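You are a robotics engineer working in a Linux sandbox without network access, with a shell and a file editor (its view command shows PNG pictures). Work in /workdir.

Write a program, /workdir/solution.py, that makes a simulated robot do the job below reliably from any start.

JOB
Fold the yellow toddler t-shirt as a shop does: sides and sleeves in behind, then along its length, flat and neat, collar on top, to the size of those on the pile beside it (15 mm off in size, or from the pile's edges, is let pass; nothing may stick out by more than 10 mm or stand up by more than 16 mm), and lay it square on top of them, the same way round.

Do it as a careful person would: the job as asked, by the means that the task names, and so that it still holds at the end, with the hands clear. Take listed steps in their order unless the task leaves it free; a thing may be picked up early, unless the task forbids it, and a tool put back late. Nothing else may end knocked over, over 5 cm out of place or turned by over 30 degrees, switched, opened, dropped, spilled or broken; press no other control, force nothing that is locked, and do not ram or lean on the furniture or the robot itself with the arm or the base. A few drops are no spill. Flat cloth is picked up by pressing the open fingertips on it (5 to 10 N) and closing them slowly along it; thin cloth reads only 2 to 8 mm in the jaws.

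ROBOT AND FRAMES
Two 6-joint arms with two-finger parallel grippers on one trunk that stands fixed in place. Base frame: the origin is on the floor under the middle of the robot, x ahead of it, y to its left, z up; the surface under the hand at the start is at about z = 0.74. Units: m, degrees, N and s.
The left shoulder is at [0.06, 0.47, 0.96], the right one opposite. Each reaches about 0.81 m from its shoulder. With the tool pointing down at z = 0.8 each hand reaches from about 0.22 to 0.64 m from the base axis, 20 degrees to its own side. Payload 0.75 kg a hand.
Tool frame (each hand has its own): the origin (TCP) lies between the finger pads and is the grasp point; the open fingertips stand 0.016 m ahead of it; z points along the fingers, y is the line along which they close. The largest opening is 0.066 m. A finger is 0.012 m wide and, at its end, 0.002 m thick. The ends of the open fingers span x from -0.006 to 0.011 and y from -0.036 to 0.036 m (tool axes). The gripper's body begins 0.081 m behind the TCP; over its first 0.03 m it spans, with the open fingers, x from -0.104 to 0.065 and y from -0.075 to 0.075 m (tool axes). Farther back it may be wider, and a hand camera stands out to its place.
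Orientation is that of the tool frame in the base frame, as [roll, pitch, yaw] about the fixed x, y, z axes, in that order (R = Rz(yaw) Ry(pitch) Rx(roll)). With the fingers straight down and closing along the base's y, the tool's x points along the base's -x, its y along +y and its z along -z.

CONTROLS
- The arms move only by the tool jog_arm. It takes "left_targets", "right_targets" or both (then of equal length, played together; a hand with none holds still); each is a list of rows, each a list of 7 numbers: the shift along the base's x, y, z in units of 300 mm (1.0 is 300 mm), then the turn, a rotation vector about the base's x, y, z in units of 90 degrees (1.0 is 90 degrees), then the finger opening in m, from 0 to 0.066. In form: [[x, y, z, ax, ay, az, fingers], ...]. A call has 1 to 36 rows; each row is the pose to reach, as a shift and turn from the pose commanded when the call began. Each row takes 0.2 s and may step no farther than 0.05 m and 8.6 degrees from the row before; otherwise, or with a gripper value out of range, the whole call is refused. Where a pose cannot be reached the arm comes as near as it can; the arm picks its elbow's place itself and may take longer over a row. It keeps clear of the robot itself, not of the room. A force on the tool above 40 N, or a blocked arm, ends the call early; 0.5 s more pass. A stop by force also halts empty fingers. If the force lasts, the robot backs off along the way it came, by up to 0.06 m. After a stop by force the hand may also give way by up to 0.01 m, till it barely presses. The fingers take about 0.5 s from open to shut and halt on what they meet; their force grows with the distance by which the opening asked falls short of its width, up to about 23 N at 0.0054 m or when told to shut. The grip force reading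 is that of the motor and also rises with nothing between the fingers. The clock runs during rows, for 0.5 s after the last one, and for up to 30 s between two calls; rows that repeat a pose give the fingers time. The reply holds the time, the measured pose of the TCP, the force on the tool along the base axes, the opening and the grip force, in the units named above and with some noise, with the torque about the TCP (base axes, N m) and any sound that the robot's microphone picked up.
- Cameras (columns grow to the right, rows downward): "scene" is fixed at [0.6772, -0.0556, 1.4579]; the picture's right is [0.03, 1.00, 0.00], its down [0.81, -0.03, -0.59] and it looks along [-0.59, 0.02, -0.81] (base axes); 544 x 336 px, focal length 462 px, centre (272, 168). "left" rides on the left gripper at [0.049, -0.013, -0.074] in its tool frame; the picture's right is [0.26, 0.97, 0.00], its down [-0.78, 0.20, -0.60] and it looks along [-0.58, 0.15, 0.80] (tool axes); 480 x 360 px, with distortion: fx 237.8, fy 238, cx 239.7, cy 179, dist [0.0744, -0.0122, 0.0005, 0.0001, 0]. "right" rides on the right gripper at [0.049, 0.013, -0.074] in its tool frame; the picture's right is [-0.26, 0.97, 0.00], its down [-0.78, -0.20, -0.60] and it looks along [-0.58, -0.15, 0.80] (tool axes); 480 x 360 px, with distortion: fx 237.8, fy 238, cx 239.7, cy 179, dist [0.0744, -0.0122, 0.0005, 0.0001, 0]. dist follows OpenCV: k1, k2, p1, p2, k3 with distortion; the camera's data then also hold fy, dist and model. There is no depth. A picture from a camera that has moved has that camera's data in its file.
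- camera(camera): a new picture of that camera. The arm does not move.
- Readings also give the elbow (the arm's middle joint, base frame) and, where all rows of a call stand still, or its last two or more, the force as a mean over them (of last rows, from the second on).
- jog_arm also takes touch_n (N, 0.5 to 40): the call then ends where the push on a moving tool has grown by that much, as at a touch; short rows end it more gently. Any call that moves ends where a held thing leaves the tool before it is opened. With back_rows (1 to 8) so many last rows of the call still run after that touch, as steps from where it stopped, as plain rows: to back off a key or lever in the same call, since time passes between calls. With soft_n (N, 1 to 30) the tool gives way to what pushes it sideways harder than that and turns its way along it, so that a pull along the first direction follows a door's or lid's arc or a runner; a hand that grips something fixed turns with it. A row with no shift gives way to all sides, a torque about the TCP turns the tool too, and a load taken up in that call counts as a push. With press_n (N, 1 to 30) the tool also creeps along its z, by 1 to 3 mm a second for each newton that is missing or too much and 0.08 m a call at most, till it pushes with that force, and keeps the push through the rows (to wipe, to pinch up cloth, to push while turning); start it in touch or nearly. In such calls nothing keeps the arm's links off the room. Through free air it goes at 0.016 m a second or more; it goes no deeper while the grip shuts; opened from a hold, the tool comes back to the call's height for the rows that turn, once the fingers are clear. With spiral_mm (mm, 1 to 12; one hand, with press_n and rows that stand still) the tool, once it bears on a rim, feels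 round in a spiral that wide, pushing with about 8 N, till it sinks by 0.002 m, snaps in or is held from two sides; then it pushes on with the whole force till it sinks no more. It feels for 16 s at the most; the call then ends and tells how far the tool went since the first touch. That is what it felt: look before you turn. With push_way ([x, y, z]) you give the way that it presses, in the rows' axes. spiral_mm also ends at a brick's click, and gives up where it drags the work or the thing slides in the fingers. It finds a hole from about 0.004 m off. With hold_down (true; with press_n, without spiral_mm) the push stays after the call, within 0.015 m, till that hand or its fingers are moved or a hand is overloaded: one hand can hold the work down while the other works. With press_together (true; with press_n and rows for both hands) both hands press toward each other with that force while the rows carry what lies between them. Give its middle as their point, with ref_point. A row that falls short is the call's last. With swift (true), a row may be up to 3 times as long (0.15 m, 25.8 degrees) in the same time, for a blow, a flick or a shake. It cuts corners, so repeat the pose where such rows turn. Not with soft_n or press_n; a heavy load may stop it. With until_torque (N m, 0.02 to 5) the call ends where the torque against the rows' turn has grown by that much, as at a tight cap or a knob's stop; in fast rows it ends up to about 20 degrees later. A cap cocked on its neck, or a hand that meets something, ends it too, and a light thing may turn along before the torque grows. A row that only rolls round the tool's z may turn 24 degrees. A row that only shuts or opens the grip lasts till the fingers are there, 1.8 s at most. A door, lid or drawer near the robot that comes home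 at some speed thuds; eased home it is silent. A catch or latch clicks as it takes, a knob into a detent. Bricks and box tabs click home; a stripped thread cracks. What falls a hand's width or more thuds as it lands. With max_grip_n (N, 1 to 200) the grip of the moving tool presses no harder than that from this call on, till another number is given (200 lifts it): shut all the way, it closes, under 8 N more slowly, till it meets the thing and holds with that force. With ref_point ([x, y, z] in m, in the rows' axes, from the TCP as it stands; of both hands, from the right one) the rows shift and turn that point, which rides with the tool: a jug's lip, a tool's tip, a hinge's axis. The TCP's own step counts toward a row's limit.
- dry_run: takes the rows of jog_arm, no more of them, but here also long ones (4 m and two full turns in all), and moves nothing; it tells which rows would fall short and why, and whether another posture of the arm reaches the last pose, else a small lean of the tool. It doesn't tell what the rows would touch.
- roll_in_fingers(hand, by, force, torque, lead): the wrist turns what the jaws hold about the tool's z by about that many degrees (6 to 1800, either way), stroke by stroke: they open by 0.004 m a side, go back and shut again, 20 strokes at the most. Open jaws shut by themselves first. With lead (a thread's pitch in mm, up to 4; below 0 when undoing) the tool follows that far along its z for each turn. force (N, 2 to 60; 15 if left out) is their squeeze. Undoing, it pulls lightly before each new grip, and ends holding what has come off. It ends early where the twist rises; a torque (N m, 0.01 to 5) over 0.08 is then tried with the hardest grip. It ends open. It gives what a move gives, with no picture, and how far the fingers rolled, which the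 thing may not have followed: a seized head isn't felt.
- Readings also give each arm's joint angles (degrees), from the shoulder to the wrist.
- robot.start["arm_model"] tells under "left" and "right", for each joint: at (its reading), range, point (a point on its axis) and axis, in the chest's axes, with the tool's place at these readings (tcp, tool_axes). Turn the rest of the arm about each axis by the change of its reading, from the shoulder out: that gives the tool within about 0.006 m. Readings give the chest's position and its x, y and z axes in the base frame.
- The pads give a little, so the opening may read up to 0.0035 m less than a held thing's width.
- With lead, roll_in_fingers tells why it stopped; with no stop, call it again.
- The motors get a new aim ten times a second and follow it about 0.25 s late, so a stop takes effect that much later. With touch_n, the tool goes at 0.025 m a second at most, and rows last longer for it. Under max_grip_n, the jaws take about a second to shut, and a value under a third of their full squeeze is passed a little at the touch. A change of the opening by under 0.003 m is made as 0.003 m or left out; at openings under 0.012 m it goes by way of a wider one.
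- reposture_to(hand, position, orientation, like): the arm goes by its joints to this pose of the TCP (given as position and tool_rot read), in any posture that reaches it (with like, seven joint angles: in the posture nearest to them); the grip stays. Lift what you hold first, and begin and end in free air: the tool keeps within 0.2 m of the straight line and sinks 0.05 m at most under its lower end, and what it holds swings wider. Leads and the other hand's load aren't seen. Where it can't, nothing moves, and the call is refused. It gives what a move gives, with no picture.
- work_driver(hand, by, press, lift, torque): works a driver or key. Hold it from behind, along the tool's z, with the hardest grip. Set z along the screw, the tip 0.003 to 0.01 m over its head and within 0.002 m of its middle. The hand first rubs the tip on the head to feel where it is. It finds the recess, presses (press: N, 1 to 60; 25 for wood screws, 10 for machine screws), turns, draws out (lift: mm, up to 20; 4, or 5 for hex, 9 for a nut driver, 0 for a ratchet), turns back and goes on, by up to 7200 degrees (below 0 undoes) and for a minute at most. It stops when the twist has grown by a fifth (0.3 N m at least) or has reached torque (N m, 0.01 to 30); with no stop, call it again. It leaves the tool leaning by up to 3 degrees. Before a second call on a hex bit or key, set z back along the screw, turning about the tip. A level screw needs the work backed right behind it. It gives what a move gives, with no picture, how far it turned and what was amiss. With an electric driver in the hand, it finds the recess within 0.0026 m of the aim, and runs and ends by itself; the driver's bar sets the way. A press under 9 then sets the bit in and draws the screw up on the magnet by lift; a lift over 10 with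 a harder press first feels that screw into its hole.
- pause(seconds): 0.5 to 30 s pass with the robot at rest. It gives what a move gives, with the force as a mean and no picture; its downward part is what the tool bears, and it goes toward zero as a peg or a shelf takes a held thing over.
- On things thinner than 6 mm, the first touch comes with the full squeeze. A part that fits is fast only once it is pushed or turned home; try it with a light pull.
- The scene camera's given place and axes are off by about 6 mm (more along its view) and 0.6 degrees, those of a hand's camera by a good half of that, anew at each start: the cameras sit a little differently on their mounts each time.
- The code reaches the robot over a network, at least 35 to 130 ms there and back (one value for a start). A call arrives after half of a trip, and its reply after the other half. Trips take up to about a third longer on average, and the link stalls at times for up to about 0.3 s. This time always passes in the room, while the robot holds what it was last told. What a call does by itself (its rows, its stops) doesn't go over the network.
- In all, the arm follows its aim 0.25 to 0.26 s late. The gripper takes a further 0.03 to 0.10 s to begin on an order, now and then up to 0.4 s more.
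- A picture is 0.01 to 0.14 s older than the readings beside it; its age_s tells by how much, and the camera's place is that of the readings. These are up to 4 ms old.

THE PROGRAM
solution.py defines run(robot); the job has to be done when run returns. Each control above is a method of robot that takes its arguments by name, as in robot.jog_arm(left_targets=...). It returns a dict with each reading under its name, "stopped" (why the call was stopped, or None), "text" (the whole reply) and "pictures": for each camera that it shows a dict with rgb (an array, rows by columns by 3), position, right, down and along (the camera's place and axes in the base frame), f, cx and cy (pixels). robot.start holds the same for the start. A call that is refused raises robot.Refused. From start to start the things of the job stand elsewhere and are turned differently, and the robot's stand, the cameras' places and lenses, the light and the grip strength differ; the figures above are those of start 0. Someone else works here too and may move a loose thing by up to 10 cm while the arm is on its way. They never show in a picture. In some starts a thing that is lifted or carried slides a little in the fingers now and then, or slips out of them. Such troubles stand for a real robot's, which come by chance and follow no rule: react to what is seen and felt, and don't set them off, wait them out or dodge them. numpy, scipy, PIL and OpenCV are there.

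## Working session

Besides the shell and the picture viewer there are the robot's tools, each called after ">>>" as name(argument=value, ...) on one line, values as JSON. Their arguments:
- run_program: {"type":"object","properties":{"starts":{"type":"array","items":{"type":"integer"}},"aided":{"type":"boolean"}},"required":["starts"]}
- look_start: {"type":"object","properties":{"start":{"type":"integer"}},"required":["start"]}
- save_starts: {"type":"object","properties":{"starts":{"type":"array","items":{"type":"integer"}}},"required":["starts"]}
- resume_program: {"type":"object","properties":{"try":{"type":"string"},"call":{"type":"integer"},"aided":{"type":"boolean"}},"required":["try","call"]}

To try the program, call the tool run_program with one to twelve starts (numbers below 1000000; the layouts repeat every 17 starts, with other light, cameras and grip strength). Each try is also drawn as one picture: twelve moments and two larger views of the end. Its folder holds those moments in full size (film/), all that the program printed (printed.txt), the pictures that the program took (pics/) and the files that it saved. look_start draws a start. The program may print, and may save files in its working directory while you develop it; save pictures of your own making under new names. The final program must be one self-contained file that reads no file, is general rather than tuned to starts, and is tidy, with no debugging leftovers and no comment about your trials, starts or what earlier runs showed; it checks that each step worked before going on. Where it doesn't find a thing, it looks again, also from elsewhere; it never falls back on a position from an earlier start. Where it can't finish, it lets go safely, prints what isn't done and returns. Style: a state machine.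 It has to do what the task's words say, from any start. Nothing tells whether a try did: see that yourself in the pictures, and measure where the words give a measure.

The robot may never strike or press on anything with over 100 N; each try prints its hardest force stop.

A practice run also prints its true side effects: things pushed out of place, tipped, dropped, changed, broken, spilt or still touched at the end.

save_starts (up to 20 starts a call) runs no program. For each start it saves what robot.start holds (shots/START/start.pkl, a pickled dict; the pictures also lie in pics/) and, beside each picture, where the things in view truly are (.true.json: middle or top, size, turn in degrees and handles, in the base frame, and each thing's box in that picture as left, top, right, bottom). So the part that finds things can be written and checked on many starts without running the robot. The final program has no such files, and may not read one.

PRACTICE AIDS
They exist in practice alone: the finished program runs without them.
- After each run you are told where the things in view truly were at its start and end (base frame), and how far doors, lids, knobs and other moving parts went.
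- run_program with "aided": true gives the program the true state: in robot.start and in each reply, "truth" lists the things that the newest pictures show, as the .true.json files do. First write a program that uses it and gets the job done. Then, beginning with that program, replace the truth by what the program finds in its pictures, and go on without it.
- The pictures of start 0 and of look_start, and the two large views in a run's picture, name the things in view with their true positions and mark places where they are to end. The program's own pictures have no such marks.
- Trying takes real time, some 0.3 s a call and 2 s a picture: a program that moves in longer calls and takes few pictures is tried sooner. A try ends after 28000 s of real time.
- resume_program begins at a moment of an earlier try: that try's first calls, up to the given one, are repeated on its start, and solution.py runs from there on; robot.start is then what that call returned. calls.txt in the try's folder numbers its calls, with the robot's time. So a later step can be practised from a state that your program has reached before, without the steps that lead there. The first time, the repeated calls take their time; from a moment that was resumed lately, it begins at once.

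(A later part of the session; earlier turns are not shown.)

View /tmp/a.png

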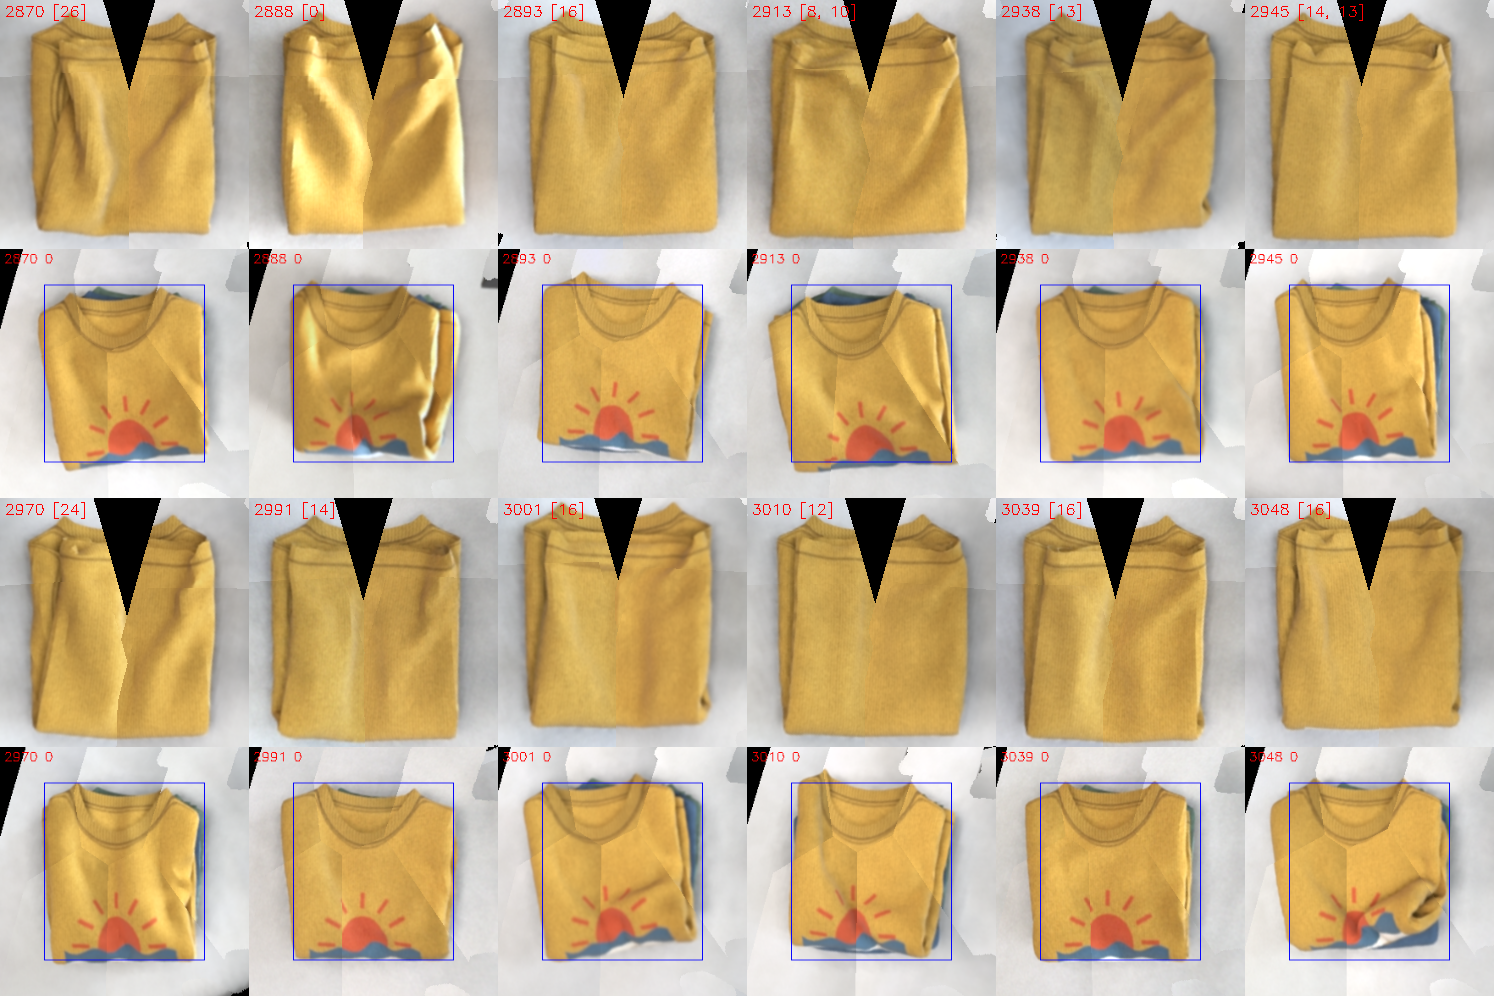

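```bash
cd /workdir/dev/final; wc -l *.py; cat c_job.py
```

```text
  307 a_motion.py
  403 b_vision.py
  769 c_job.py
   66 d_dev.py
    4 e_variants.py
 1549 total
# ---------------------------------------------------------------- pinching cloth

# By its number of layers: the height and radius of the cloth's edge, how high the fingers wait over it,
# how low they go and how hard they press (N).
Cloth = namedtuple("Cloth", "height radius hover depth force")
FLAT = Cloth(0.003, 0.0, 0.04, 0.002, 8)
STRIP = Cloth(0.006, 0.005, 0.045, 0.002, 7)
PACK = Cloth(0.013, 0.010, 0.06, 0.004, 6)
LEAST_HELD = 0.0008    # opening of jaws that hold any cloth
PACK_HELD = 0.0049     # thickness in the jaws of a pack with no layer missing


class Nip(namedtuple("Nip", "at out width rot")):
    """A pinch of an edge: one finger stays on the cloth at a point, the other closes in from outside."""

    @classmethod
    def plan(cls, arm, at, out, width, rot, scoop=4.0):
        rot = tilt(rot, -out, scoop)
        return cls(at, out, width, arm.within_reach(at + 0.025 * out, rot, rot[:, 1]))

    def pose(self, share, z, push=0.0):
        """The hand, open by a share of the width, with its lower fingertip at the height z."""
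        across, half = self.rot[:, 1] * np.sign(self.rot[:, 1] @ self.out), self.width * share / 2
        tip = self.at + across * half
        tip[2] = self.at[2] + z + abs(across[2]) * half + 0.006 * abs(self.rot[2, 0])
        return Pose(tip, self.rot, 2 * half, push)


def jaws(nips, share, z, push=0.0):
    return {arm: nip.pose(share, z, push) for arm, nip in nips.items()}


class Hands(Rig):
    """What the hands can do with cloth."""

    def aim(self, nips, cloth, outline=None, search=0.0):
        """Hover over the nips and move each with the outline as its hand's camera sees it there.
        Returns them, and whether every hand recognised the outline."""
        planned, nips, recognised = nips, dict(nips), True
        for rise in (0.03, 0.0):
            self.hover(jaws(nips, 1, cloth.hover + rise), jaws(nips, 1, cloth.hover))
            moved, recognised = 0.0, True
            for arm, nip in nips.items() if outline is not None else ():
                edges = near(yellow_edges([self.see(arm)], cloth), nip.at, 0.1)
                slack = [0.02, 0.02, 0.12 if search > 0.03 else 0.03]
                fit, good = fit_outline(edges, lambda: outline - planned[arm].at[:2], [*nip.at[:2], 0], slack, search)
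                LOG(f"    NEAR {arm.name} {mm(fit[:2] - planned[arm].at[:2])} {math.degrees(fit[2]):.1f} {len(good)}/{len(edges)}")  # DEV
                if len(good) < max(18, 0.5 * len(edges)):
                    recognised = False
                    continue
                moved = max(moved, np.linalg.norm(fit[:2] - nip.at[:2]))
                nips[arm] = nip._replace(at=np.r_[fit[:2], TABLE])
            if moved < 0.045:
                break
        return nips, recognised

    def pinch(self, nips, cloth):
        """Press the fingertips down and close them along the cloth. Returns the nips that hold."""
        self.go(jaws(nips, 1, 0.8 * cloth.hover), jaws(nips, 1, 0.014), jaws(nips, 1, cloth.depth),
                jaws(nips, 1, cloth.depth, 2), step=0.015, turn=7, hold=1)
        for arm in nips:
            give = arm.forward(arm.q)[2][2] ** 2 @ arm.GIVE
            arm.bias[2] += np.clip((arm.force[2] - cloth.force) * give, -0.007, 0.006)
        shares = [1, *np.linspace(1, 0, 9), 0, 0]
        closed = self.play({arm: [nip.pose(share, cloth.depth, 2) for share in shares] for arm, nip in nips.items()})
        for arm in nips:
            arm.bias[2] = 0
        LOG(f"    PINCH {[(arm.name, arm.opening, mm(arm.error()[:3]), round(arm.thickness, 4)) for arm in nips]}")  # DEV
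        return {arm: nip for arm, nip in nips.items()
                if closed and LEAST_HELD < arm.opening < 0.015 and np.linalg.norm(arm.error()[:2]) < 0.018}

    def unpinch(self, nips, cloth):
        """Open the way the fingers closed, so that the cloth stays where it is, and rise."""
        self.go(jaws(nips, 1, cloth.depth + 0.004), rows=5, hold=1)
        self.hover(jaws(nips, 1, cloth.hover))

    def take_hold(self, nips, cloth):
        """Pinch at every nip, each time a little deeper in where a hand got nothing. Returns the nips, or None."""
        held = {}
        for _ in range(3):
            held.update(self.pinch(nips, cloth))
            missed = {arm: nip for arm, nip in nips.items() if arm not in held}
            if not missed:
                return held
            self.unpinch(missed, cloth)
            nips = {arm: nip._replace(at=nip.at - 0.004 * nip.out) for arm, nip in missed.items()}
        if held:
            self.let_go(held, 0 * UP, 0.024)
        return None

    def swing(self, arm, tip, rot, rows):
        """Carry the pinched edge over in an arc. False if it was lost."""
        start, path = arm.goal._replace(push=0), []
        radius = np.linalg.norm((tip - start.tip)[:2]) / 2
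        for share in np.linspace(0, 1, rows + 1)[1:]:
            at = start.tip + (tip - start.tip) * (1 - math.cos(math.pi * share)) / 2 + 0.8 * radius * math.sin(math.pi * share) * UP
            path.append(Pose(at, arm.within_reach(at, blend(start, Pose(tip, rot), share).rot), 0.0))
        return self.play({arm: path}, learn=0.7) and arm.opening > LEAST_HELD

    def let_go(self, arms, sweep, opening, lead=0.0):
        """Open, brush the cloth off the fingers by a sweep, of which a share goes with the opening, and rise."""
        self.go({arm: arm.shifted(lead * sweep, grip=opening, push=0) for arm in arms}, hold=1)
        rest = (1 - lead) * sweep
        self.go({arm: arm.shifted(rest) for arm in arms}, {arm: arm.shifted(rest + 0.06 * UP) for arm in arms}, step=0.03, rows=3)

    def drag(self, arm, start, end, push, pull):
        """Press both open fingertips on cloth and draw them from one frame to another, in which they lie along v."""
        def fingers(frame, z, *load):
            return {arm: Pose(frame.at(0, 0, z), attitude(frame.yaw), OPEN, *load)}

        self.hover(fingers(start, 0.046))
        self.go(fingers(start, 0.018), fingers(start, 0), fingers(start, 0, push), step=0.02, hold=1)
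        a, f0 = arm.where()[0], arm.force.copy()  # DEV
        if self.go(fingers(start, 0, push, pull), fingers(end, 0, push, pull), step=0.006, turn=3, hold=1):
            b, f1 = arm.where()[0], arm.force.copy()  # DEV
            self.steer(arm)
            LOG(f"    DRAG want {mm(end.o - start.o)[:2]} {end.yaw - start.yaw:.1f} got {mm(b - a)} {mm(arm.where()[0] - a)} F {f0} {f1} {arm.force}")  # DEV
        self.go(fingers(end, 0), fingers(end, 0.05), step=0.026)

    def pair(self, frame, u, half, z, grip=0.0, push=0.0):
        """Both hands side by side on a frame's axis, closing along it."""
        left = frame.facing(1)
        return {arm: Pose(left.at(u, arm.side * half, z), tilt(attitude(frame.yaw + 90 * arm.side), -arm.side * left.V, 16), grip, push)
                for arm in self.arms}

    def look_down(self, x, y, z, yaw, lean):
        """Pictures from both hands, held as each other's mirror image."""
        return self.look({arm: Pose(np.array([x, arm.side * y, z]), attitude(-arm.side * yaw, lean)) for arm in self.arms})

    def look_over(self, arm, frame, spots, z):
        """Pictures from over a frame, the camera looking across it."""
        rot = tilt(attitude(frame.yaw - 90 * frame.side), frame.V, 12)
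        return [self.look({arm: Pose(np.r_[frame.at(u, v)[:2], z + 0.19], rot)})[0] for u, v in spots]


# ---------------------------------------------------------------- the job

# Places (x, y, z, yaw, lean) from which both hands look for the shirt.
FIRST_TOUR = [(0.42, 0.13, 1.10, 0, 0), (0.34, 0.14, 0.95, 25, -10), (0.42, 0.17, 1.02, 75, 5), (0.50, 0.17, 0.95, 35, 15)]
SHORT_TOUR = [(0.55, 0.15, 0.95, 20, 10), (0.36, 0.14, 1.0, 0, -5)]
WIDE_TOUR = [(0.40, 0.30, 1.10, -30, 0), (0.45, 0.15, 1.12, 0, 10), (0.34, 0.20, 1.10, 0, -10)]
STAGE = Frame([0.282, 0.0], 0)    # the hem's middle, when both arms reach all of the shirt

SHIRT_THICKNESS = 0.02    # folded
ROUNDING = 0.008          # a folded shirt is this much larger than its top shows
HEM_GATHER, SLEEVE_GATHER, STRIP_GATHER, PACK_GATHER = 0.023, 0.025, 0.020, 0.035    # cloth taken into the jaws
HEM_SLACK = 0.008         # an edge is laid this much short of its mirror image in the fold line
SLEEVE_SLACK = (0.013, 0.015)    # the same for the first sleeve and the second
FOLD_SLACK = 0.025        # the same for the hem in the fold along the length
SHEAR = 0.010             # by which the layers slide on each other as the pack is turned over
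PACK_GRIP = 0.006         # where along the pack it is taken, from its middle
LANDING = (0.001, 0.014)  # the pack is aimed this much ahead of and beyond the pile's middle
LANDING_LEAN = 45
RESERVE = 0.034           # the pack comes down this much short, and is then drawn taut
FLUSH = 0.008             # seen aslant, an edge that is flush with the pile's seems to be this far beyond it
LAG = 0.0075              # an upper half that lies farther than this beside the lower one is stroked back
FIRM, LIGHT = 15, 5       # pushes (N) under which all layers go along with the fingers, and only the upper ones
CREEP = 0.004             # the fingers go this far before all layers follow
PILE_FRICTION = 0.45      # of cloth on cloth
SQUARE = 0.006            # a shirt that is farther than this from its place is drawn square
PAT_DEPTH = 0.008         # how low over the pile a pat is aimed
PAT_INSET = 0.022         # how far from the fold
PAT_SPOTS = [(-0.035, -0.055), (-0.035, 0.055), (0.01, 0.06), (0.055, 0.06), (0.055, -0.058), (0.01, -0.058)]
EDGE_LIMIT, STICK_OUT_LIMIT, STAND_UP_LIMIT = 0.015, 0.010, 0.016

STEPS = ["the sides are not folded in", "the shirt is not folded along its length", "the shirt is not on the pile"]


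class GiveUp(Exception):
    pass


class Job:
    """The state machine. Each state is a method that does one step, checks it and returns the next state."""

    def __init__(self, robot):
        self.hands = Hands(robot)
        self.arms = self.hands.arms
        self.tries = Counter()
        self.undone = list(STEPS)
        self.sightings = []                           # of the flat shirt, for the calibration
        self.folds = {arm: () for arm in self.arms}   # distances of each side's fold line from the middle
        self.begun = set()                            # the arms whose side is no longer flat
        self.stray = None                             # a corner (u, v) that is neither flat nor folded in
        self.shirt = self.pack = self.pile = None     # frames at the shirt's hem and the others' middles
        self.place = STAGE                            # where the shirt is folded
        self.smooth = True
        self.carrier = self.arms[1]                   # the arm on the pile's side
        self.size = self.pack_size = np.array(FOLDED_SIZE)
        self.pile_top = TABLE + 2 * SHIRT_THICKNESS
        self.nip = None                               # the carrier's hold on the pack
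        self.brink = FOLDED_SIZE[1] / 2 - 0.006       # where (v) the free hand sees the pile's near side
        self.landing = None                           # where (v) and how leant it ends the turn onto the pile
        self.pats = []                                # spots (u, v) on the pile that are to be patted
        self.lag = 0.0                                # how far (v) the shirt's upper half lies beside its lower one
        self.rumpled = False                          # drawn square since it was last patted

    def run(self):
        state = self.survey
        state = getattr(self, DEV.get('state', 'survey'))  # DEV
        try:
            while state:
                LOG(f"== {state.__name__}")  # DEV
                state = state()
        except GiveUp as reason:
            print("Giving up:", reason)
        except Exception as error:
            print("Giving up after an error:", repr(error))
            import traceback; LOG(traceback.format_exc())  # DEV
            for arm in self.arms:
                arm.resync(arm.goal.grip)
        self.retire()
        print("Not done: " + "; ".join(self.undone) + "." if self.undone else "The shirt lies folded on the pile.")

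    def attempt(self, step, most):
        """Count a try at a step, and give up when there have been too many."""
        self.tries[step] += 1
        if self.tries[step] > most:
            raise GiveUp(f"could not {step}")
        return self.tries[step]

    def retire(self):
        """Put down whatever is held and lift the hands clear."""
        holding = [arm for arm in self.arms if arm.goal.grip < 0.003 and arm.opening > LEAST_HELD]
        if holding:
            self.hands.go({arm: arm.shifted(min(self.pile_top + 0.02 - arm.goal.tip[2], 0) * UP) for arm in holding}, step=0.02)
            self.hands.let_go(holding, 0.01 * UP, OPEN / 2)
        self.hands.go({arm: arm.shifted(max(1.0 - arm.goal.tip[2], 0) * UP, grip=OPEN, push=0) for arm in self.arms})

    # ------------------------------------------------------------ finding things

    def outline(self, changes={}):
        folds = {**self.folds, **changes}
        return joined(*(half_outline(*folds[arm]) for arm in self.arms))

    def find_shirt(self, views, tour):
        """Find the shirt as it is folded so far. While it is flat, the arms are calibrated on it."""
        flat = not any(self.folds.values())
        yaws = np.arange(-180, 180, 4) if flat else self.shirt.yaw + np.arange(-40, 41, 4)
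        for places in (tour, WIDE_TOUR):
            views = views + [view for place in places for view in self.hands.look_down(*place)]
            pose, cover = rough_pose(views, self.outline(), yaws)
            if cover > 0.5:
                break
            views.append(self.hands.see())
        else:
            raise GiveUp("the yellow shirt is not to be seen")
        if flat:
            before = [(arm.offsets, arm.mount) for arm in self.arms]
            pose, share = calibrate(self.sightings + [(views, pose)], self.arms)
            self.smooth = share > 0.82
            if self.smooth or not self.sightings:
                self.sightings.append((views, pose))
            else:
                for arm, calibration in zip(self.arms, before):
                    arm.offsets, arm.mount = calibration
            for arm in self.arms:
                arm.goal = Pose(*arm.where(), arm.goal.grip)
        else:
            pose, self.smooth = fit_outline(yellow_edges(views, STRIP), self.outline, pose, [0.03, 0.03, 0.1], 0.024)[0], True
        self.shirt = Frame.fitted(pose)
        dev_fit(self, f"cover {cover:.2f} smooth {self.smooth} {share if flat else 0:.2f}")  # DEV
        return views

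    def find_pile(self, arms):
        """Look out to the side of these arms for the pile."""
        for x, y, z, yaw in ((0.40, 0.33, 1.05, 90), (0.42, 0.32, 1.12, 65), (0.36, 0.40, 1.05, 45)):
< truncated lines 275-533 >
...ands.look_down(*place)]
        middle, area = largest_patch(views, "yellow", TABLE + PACK.height)
        if area and abs(self.pile.local(middle)).max() < 0.12:
            raise GiveUp("the shirt has not come down on the pile as it should")
        if area > 1.5 * self.size.prod():
            return self.locate
        if area < 0.5 * self.size.prod() or not self.find_pack(views, Frame(middle, self.pack.yaw, self.pile.side)):
            return self.seek_pack
        self.undone = STEPS[2:]
        return self.seek_pile

    def berth(self):
        """Where the shirt is to lie: on the pile, but clear of the robot's stand if the pile is close to that."""
        ahead = self.pile.axes[0, :2]
        short = STAND + 0.008 - self.pile.rear(self.size)
        return self.pile.moved(*np.sign(ahead) * np.clip(short / abs(ahead).sum(), 0, 0.007))

    def beside_pile(self):
        """Where the pack has to lie to be turned over onto the pile; closer to it where the arm is stretched."""
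        goal = self.berth().moved(LANDING[0], self.size[1] + 0.010 + SHEAR / 4)
        if np.linalg.norm((goal.at(PACK_GRIP, self.size[1] / 2) - self.carrier.shoulder)[:2]) > 0.61:
            goal = goal.moved(0, -0.006)
        return Frame([max(goal.o[0], 0.275), goal.o[1]], goal.yaw, goal.side)

    def slide(self):
        """Press two fingertips on the pack and slide it next to the pile, turned as that is."""
        first = self.attempt("slide the shirt to the pile", 8) == 1
        hands, arm, pack, goal = self.hands, self.carrier, self.pack, self.beside_pile()

        def fingers(share, z):
            return {arm: Pose(pack.o + (goal.o - pack.o) * share + z * UP, attitude(pack.yaw + (goal.yaw - pack.yaw) * share))}

        hands.hover({arm: Pose(pack.at(0, -0.1 * first, 0.15), attitude(pack.yaw))}, fingers(0, 0.09), fingers(0, 0.055))
        hands.go(fingers(0, 0.01), step=0.02, hold=1)
        hands.go(*[fingers(share, 0.01) for share in (0.25, 0.5, 0.75, 1)], step=0.018, turn=7, hold=1)
        hands.steer(arm)
        hands.go(fingers(1, 0.01), fingers(1, 0.07), step=0.02)
        return self.check_slide

    def check_slide(self):
        goal = self.beside_pile()
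        views = self.hands.look_over(self.carrier, goal, [(0.025, v) for v in (0.02, -0.06, -0.16, -0.24)], self.pile_top)
        if not self.find_pack(views[:2], goal):
            return self.seek_pack
        if self.refit_pile(views[2:], 0.004) is None:
            return self.seek_pile
        goal = self.beside_pile()
        u, v = goal.local(self.pack.o)
        off = max(abs(u) / 0.006, abs(v - 0.003) / 0.011, abs(self.pack.yaw - goal.yaw) / 3)
        dev_slid(self, u, v, self.pack.yaw - goal.yaw)  # DEV
        return self.take_pack if off < 1 + 0.5 * (self.tries["slide the shirt to the pile"] - 1) else self.slide

    def carry(self, v, z, lean=0.0):
        """The carrier with the pack's edge at v and z from the middle of the pile's top, its fingers leaning back.
        On the way the hand turns as the pile lies, and gives up most of a lean that it needed to reach the pack."""
        pile, (nip, scoop, along) = self.berth(), self.nip
        u0, v0 = pile.local(nip.at)
        share = np.clip((v0 - v) / (v0 - 0.06), 0, 1)
        outward = math.degrees(math.asin(nip.rot[:, 2] @ self.pack.U))
        rot = tilt(nip.rot, self.pack.U, share * (np.clip(outward, -20, 20) - outward))
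        rot = tilt(about(UP, share * (pile.yaw - self.pack.yaw)) @ rot, pile.V, lean + scoop)
        return {self.carrier: Pose(pile.at(u0 + share * (along - u0), v, z), rot, 0.0)}

    def take_pack(self):
        """Pinch the pack's edge that is away from the pile, lift it and see that every layer has come along."""
        tries = self.attempt("lift the folded shirt", 5)
        hands, arm, pack, edge = self.hands, self.carrier, self.pack, self.pack_size[1] / 2
        gather, least = PACK_GATHER + 0.002 * (tries - 1), PACK_HELD if tries < 4 else 0.0
        for nearer, scoop in ((0, 8), (0.005, 8), (0.005, 4), (0.011, 4), (0.017, 4), (0.028, 0)):
            u = PACK_GRIP - nearer
            nip = Nip.plan(arm, pack.at(u, edge - gather), pack.V, gather + 0.018, attitude(pack.yaw), scoop)
            if hands.can_reach(arm, [nip.pose(1, PACK.hover), nip.pose(1, 0, 2), nip.pose(0, 0, 2)]):
                break
        hands.aim({arm: nip}, PACK)
        view = hands.see(arm)
        inside, outside = (view.yellow_share(pack, (0.02, 0.06), (edge + sign * 0.009, edge + sign * 0.017)) for sign in (-1, 1))
        LOG(f"    HOVER inside {inside:.2f} outside {outside:.2f}")  # DEV
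        if inside - outside < 0.3 and tries < 3:
            return self.check_slide
        if not hands.pinch({arm: nip}, PACK) or arm.thickness < least:
            hands.unpinch({arm: nip}, PACK)
            return self.check_slide

        self.nip = nip, scoop, u + LANDING[0]
        v, table = self.berth().local(nip.at)[1], TABLE - self.pile_top
        lifted = hands.go(self.carry(v - 0.005, table + 0.035, -scoop), self.carry(v - 0.03, table + 0.07),
                          self.carry(v - 0.08, table + 0.11), step=0.018, turn=7, learn=0.5)
        unhidden = pack.local(hands.scene.c)[1] > 0
        left = hands.see().yellow_share(pack, (-0.05, 0.05), (edge - 0.03, edge - 0.014)) if unhidden else 0.0
        LOG(f"    LIFTED {arm.opening} {arm.thickness:.4f} left {left:.2f} u {mm(u)} scoop {scoop}")  # DEV
        if lifted and arm.opening > LEAST_HELD and arm.thickness > 0.9 * least and left < 0.2 + 0.15 * tries:
            return self.turn_over
        hands.go(self.carry(v - 0.03, table + 0.07), self.carry(v, table + 0.03, -scoop), step=0.018, turn=7)
        hands.let_go([arm], 0.03 * pack.V, 0.024)
        return self.check_slide

    def turn_over(self):
        """Carry the edge across the pile, so that the pack rolls over onto it and comes down a little short."""
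        hands, arm = self.hands, self.carrier
        end = -self.pack.local(self.nip[0].at)[1] - LANDING[1]
        for lean in LANDING_LEAN * np.array([1, 0.7, 0.4, 0]):
            way = [(0.10, 0.10, 0), (0.055, 0.125, 0), (0.0, 0.11, lean / 3),
                   (end + RESERVE + 0.014, 0.07, 0.7 * lean), (end + RESERVE, 0.03, lean)]
            away = [(end - 0.07, 0.03, lean), (end - 0.07, 0.09, lean)]
            if hands.can_reach(arm, [self.carry(*place)[arm] for place in way + away]):
                break
        for part, hold in ((way[:2], 0), (way[2:], 1)):
            hands.go(*[self.carry(*place) for place in part], step=0.018, turn=7, hold=hold, learn=0.6)
            if arm.opening < LEAST_HELD:
                return self.release
        self.landing = end - 0.007 * (1 - lean / LANDING_LEAN), lean
        return self.draw_flush

    def draw_flush(self):
        """Draw the pack taut and on, with the free hand watching, till its trailing edge is over the pile's."""
        hands, arm, watcher = self.hands, self.carrier, self.hands.other(self.carrier)
        (planned, lean), parked = self.landing, watcher.goal
        end, over, farthest = planned + 0.012, 0.0, planned - 0.02
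        hands.go({watcher: self.watch_post(watcher)})
        for _ in range(6):
            end = max(end - min(0.8 * over, 0.012), farthest)
            hands.go(self.carry(end, 0.03, lean), step=0.008, rows=2, hold=1)
            hands.steer(arm)
            view = hands.see(watcher)
            edge = self.near_side(view.edges(view.yellow_border(True), self.pile_top + 0.009, 0.009))
            over = edge - self.brink - FLUSH if edge else end - planned
            dev_result(self, f"held lean {lean} end {mm(end)} o {arm.opening} {arm.thickness:.4f} edge {mm(edge or 0)} brink {mm(self.brink)} over {mm(over)}")  # DEV
            if over < 0.003 or arm.opening < LEAST_HELD or end == farthest:
                break
        hands.go({watcher: parked})
        hands.go(self.carry(end - 0.002, 0.02, lean), rows=2, hold=1)
        return self.release

    def release(self):
        self.hands.let_go([self.carrier], -0.05 * self.pile.V + 0.008 * UP, 0.02, lead=0.08)
        return self.inspect

    # ------------------------------------------------------------ neatening

    def follow_pile(self, views):
        """Place the pile by what shows of it under the shirt, whose own fold bears a blue print."""
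        edges = near(blue_edges(views, self.pile_top), self.pile.o, 0.18)
        edges = edges[(edges[:, 2:] @ self.pile.U[:2] > -0.3) & (self.pile.local(edges)[:, 0] > -0.07)]
        fit, good = fit_outline(edges, lambda: pile_outline(*(self.size - ROUNDING)), self.pile.pose, [0.003, 0.004, 0.015])
        if len(edges) > 150 and len(good) < 0.5 * len(edges):
            fit, good = fit_outline(edges, lambda: pile_outline(*(self.size - ROUNDING)), self.pile.pose, [0.02, 0.02, 0.1], 0.056)
        LOG(f"    FOLLOW {mm(self.pile.local(fit[:2]))} {math.degrees(fit[2]) - self.pile.yaw:.1f} {len(good)}/{len(edges)}")  # DEV
        if len(good) > max(18, 0.7 * len(edges)):
            self.pile = Frame.fitted(fit, self.pile.side, self.pile_top)

    def inspect(self):
        """Measure the shirt on the pile, and choose what to put right."""
        spots = [(0.025, -0.09), (-0.01, -0.04), (0.05, -0.01), (-0.01, 0.03), (0.04, 0.06)]
        views = self.hands.look_over(self.carrier, self.pile, spots, self.pile_top)
        self.follow_pile(views)
        pile, half = self.pile, self.size / 2
        clarity, neck_u, neck_v = find_collar(views, pile, 0.013)
        sides, fold = extents(views, pile, half)
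        collar, middles = neck_u + LENGTH - NECK - 0.003, (sides[0] - sides[1]) / 2
        size = np.array([collar + fold.mean(), sides.sum(0).mean()])
        if clarity < 0.011 or abs(neck_v - middles[1]) > 0.035 or abs(size - self.size).max() > 0.04:
            dev_result(self, f"nocollar {clarity:.3f} {mm([neck_u, neck_v])} {mm(size)}")  # DEV
            return self.seek_pack
        turn = ((middles[1] - middles[0]) / 0.1 + (fold[0] - fold[1]) / 0.14) / 2
        self.pack = pile.moved((collar - fold.mean()) / 2, middles.mean(), math.degrees(turn))
        ledges = ledge(views[-1], pile, 1), ledge(views[0], pile, -1)
        self.lag = ledges[1] - ledges[0] + 0.6 * np.clip(neck_v - middles[1] - 0.002, -0.012, 0.012)

        u, v, heights = relief(views, pile)
        inside = (u > 0.012 - fold.min()) & (u < neck_u - 0.015) & (v < sides[0].min() - 0.01) & (-v < sides[1].min() - 0.01)
        bumps = np.where(inside, ndi.grey_opening(np.nan_to_num(heights), 11) - SHIRT_THICKNESS, 0)

        beyond = np.r_[sides.ravel() - half[1], fold - half[0], collar - half[0]]
        faults = {"the shirt's size is off": abs(size - self.size).max() > EDGE_LIMIT,
                  "the shirt is not square on the pile": beyond.min() < -EDGE_LIMIT,
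                  "the shirt sticks out over the pile": beyond.max() > STICK_OUT_LIMIT,
                  "a layer of the shirt sticks out": max(ledges) > STICK_OUT_LIMIT,
                  "the shirt is not flat": bumps.max() > STAND_UP_LIMIT}
        self.undone = [fault for fault, found in faults.items() if found]
        dev_result(self, f"seen neck {mm([neck_u, neck_v])} {clarity:.3f} sides {mm(sides)} fold {mm(fold)} shift {mm(pile.local(self.pack.o))} turn {math.degrees(turn):.1f} bump {mm(bumps.max())} lag {mm(neck_v - middles[1] - 0.002)} ledges {mm(ledges)} rear {mm(self.pack.rear(size))} {self.undone}")  # DEV

        middle = np.clip(middles.mean(), -0.01, 0.01)
        self.pats = [(u, middle + v) for u, v in PAT_SPOTS]
        if not self.tries["pat"]:
            self.pats[:0] = [(PAT_INSET - np.interp(v, [-0.07, 0.07], fold[::-1]), middle + v) for v in (0.062, 0.021, -0.021, -0.062)]
            return self.pat
        if abs(self.lag) > LAG and self.tries["smooth"] < 4:
            return self.smooth_top
        off = abs(self.berth().local(self.pack.o)).max() + 0.05 * abs(turn) - 0.002 * self.tries["square"]
        if (off > SQUARE or self.pack.rear(size) < STAND + 0.009) and self.tries["square"] < 3:
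            return self.square
        if self.rumpled:
            return self.pat
        self.pats = []
        while bumps.max() > 0.012 and len(self.pats) < 3 and self.tries["pat"] < 4:
            k = np.unravel_index(bumps.argmax(), bumps.shape)
            self.pats.append((u[k], v[k]))
            bumps[np.hypot(u - u[k], v - v[k]) < 0.035] = 0
        return self.pat if self.pats else None

    def pat(self):
        """Press the chosen spots down lightly, keeping off the pile's rounded edges, which would shoot it aside."""
        pile, inner = self.pile, self.size / 2 - [0.031, 0.026]

        def fingers(u, v, z, push):
            tip = pile.at(*np.clip([u, v], -inner, inner), z)
            rot = tilt(attitude(pile.yaw - 90 * pile.side), -pile.U, np.clip(260 * (0.31 - tip[0]), 0, 30))
            return {self.carrier: Pose(tip, rot, 0.0, push)}

        LOG(f"    PATS {mm(self.pats)}")  # DEV
        self.tries["pat"] += 1
        self.rumpled = False
        self.hands.go(fingers(*self.pats[0], 0.065, 0), hold=1)
        stroke = [(0.05, 0), (0.04, 0), (PAT_DEPTH, 2), (PAT_DEPTH, 2), (0.045, 0)]
        self.hands.go(*[fingers(*spot, *step) for spot in self.pats for step in stroke], step=0.047)
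        return self.inspect

    def smooth_top(self):
        """Stroke the upper half, which slid as the pack was turned over, back over the lower one."""
        self.tries["smooth"] += 1
        way, stroke = np.sign(self.lag), min(abs(self.lag) + 0.004, 0.02)
        start = Frame(self.pile.at(0.023, -0.028 * way), self.pile.yaw - 90 * self.pile.side, z=self.pile_top + 0.009)
        self.hands.drag(self.carrier, start, start.moved(way * stroke, 0), LIGHT, PILE_FRICTION * LIGHT * way * start.U)
        return self.inspect

    def square(self):
        """Press on the shirt's middle so firmly that all layers go along, and draw it square on the pile."""
        self.tries["square"] += 1
        self.rumpled = True
        pack, pile, berth = self.pack, self.pile, self.berth()
        u, v = berth.local(pack.o)
        heading = -pile.side * ((45 - pile.side * pile.yaw - math.degrees(math.atan2(v, u))) % 180 - 45)
        start = Frame(pile.at(np.clip(u - 0.012, -0.03, 0.01), np.clip(v, -0.02, 0.02)), heading, z=self.pile_top + 0.009)
        tips = np.array([start.at(0, sign * OPEN / 2) for sign in (1, -1)])
        moves = np.array([berth.at(*pack.local(tip), 0.009) - tip for tip in tips])
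        ways = moves / np.maximum(np.linalg.norm(moves, axis=1), 0.003)[:, None]
        left, right = tips + np.clip(moves, -0.03, 0.03) + CREEP * ways
        end = Frame((left + right) / 2, start.yaw - math.degrees(math.asin(unit(left - right) @ start.U)), z=start.o[2])
        self.hands.drag(self.carrier, start, end, FIRM, PILE_FRICTION * FIRM * ways.mean(0))
        return self.inspect


def run(robot):
    Job(robot).run()
```

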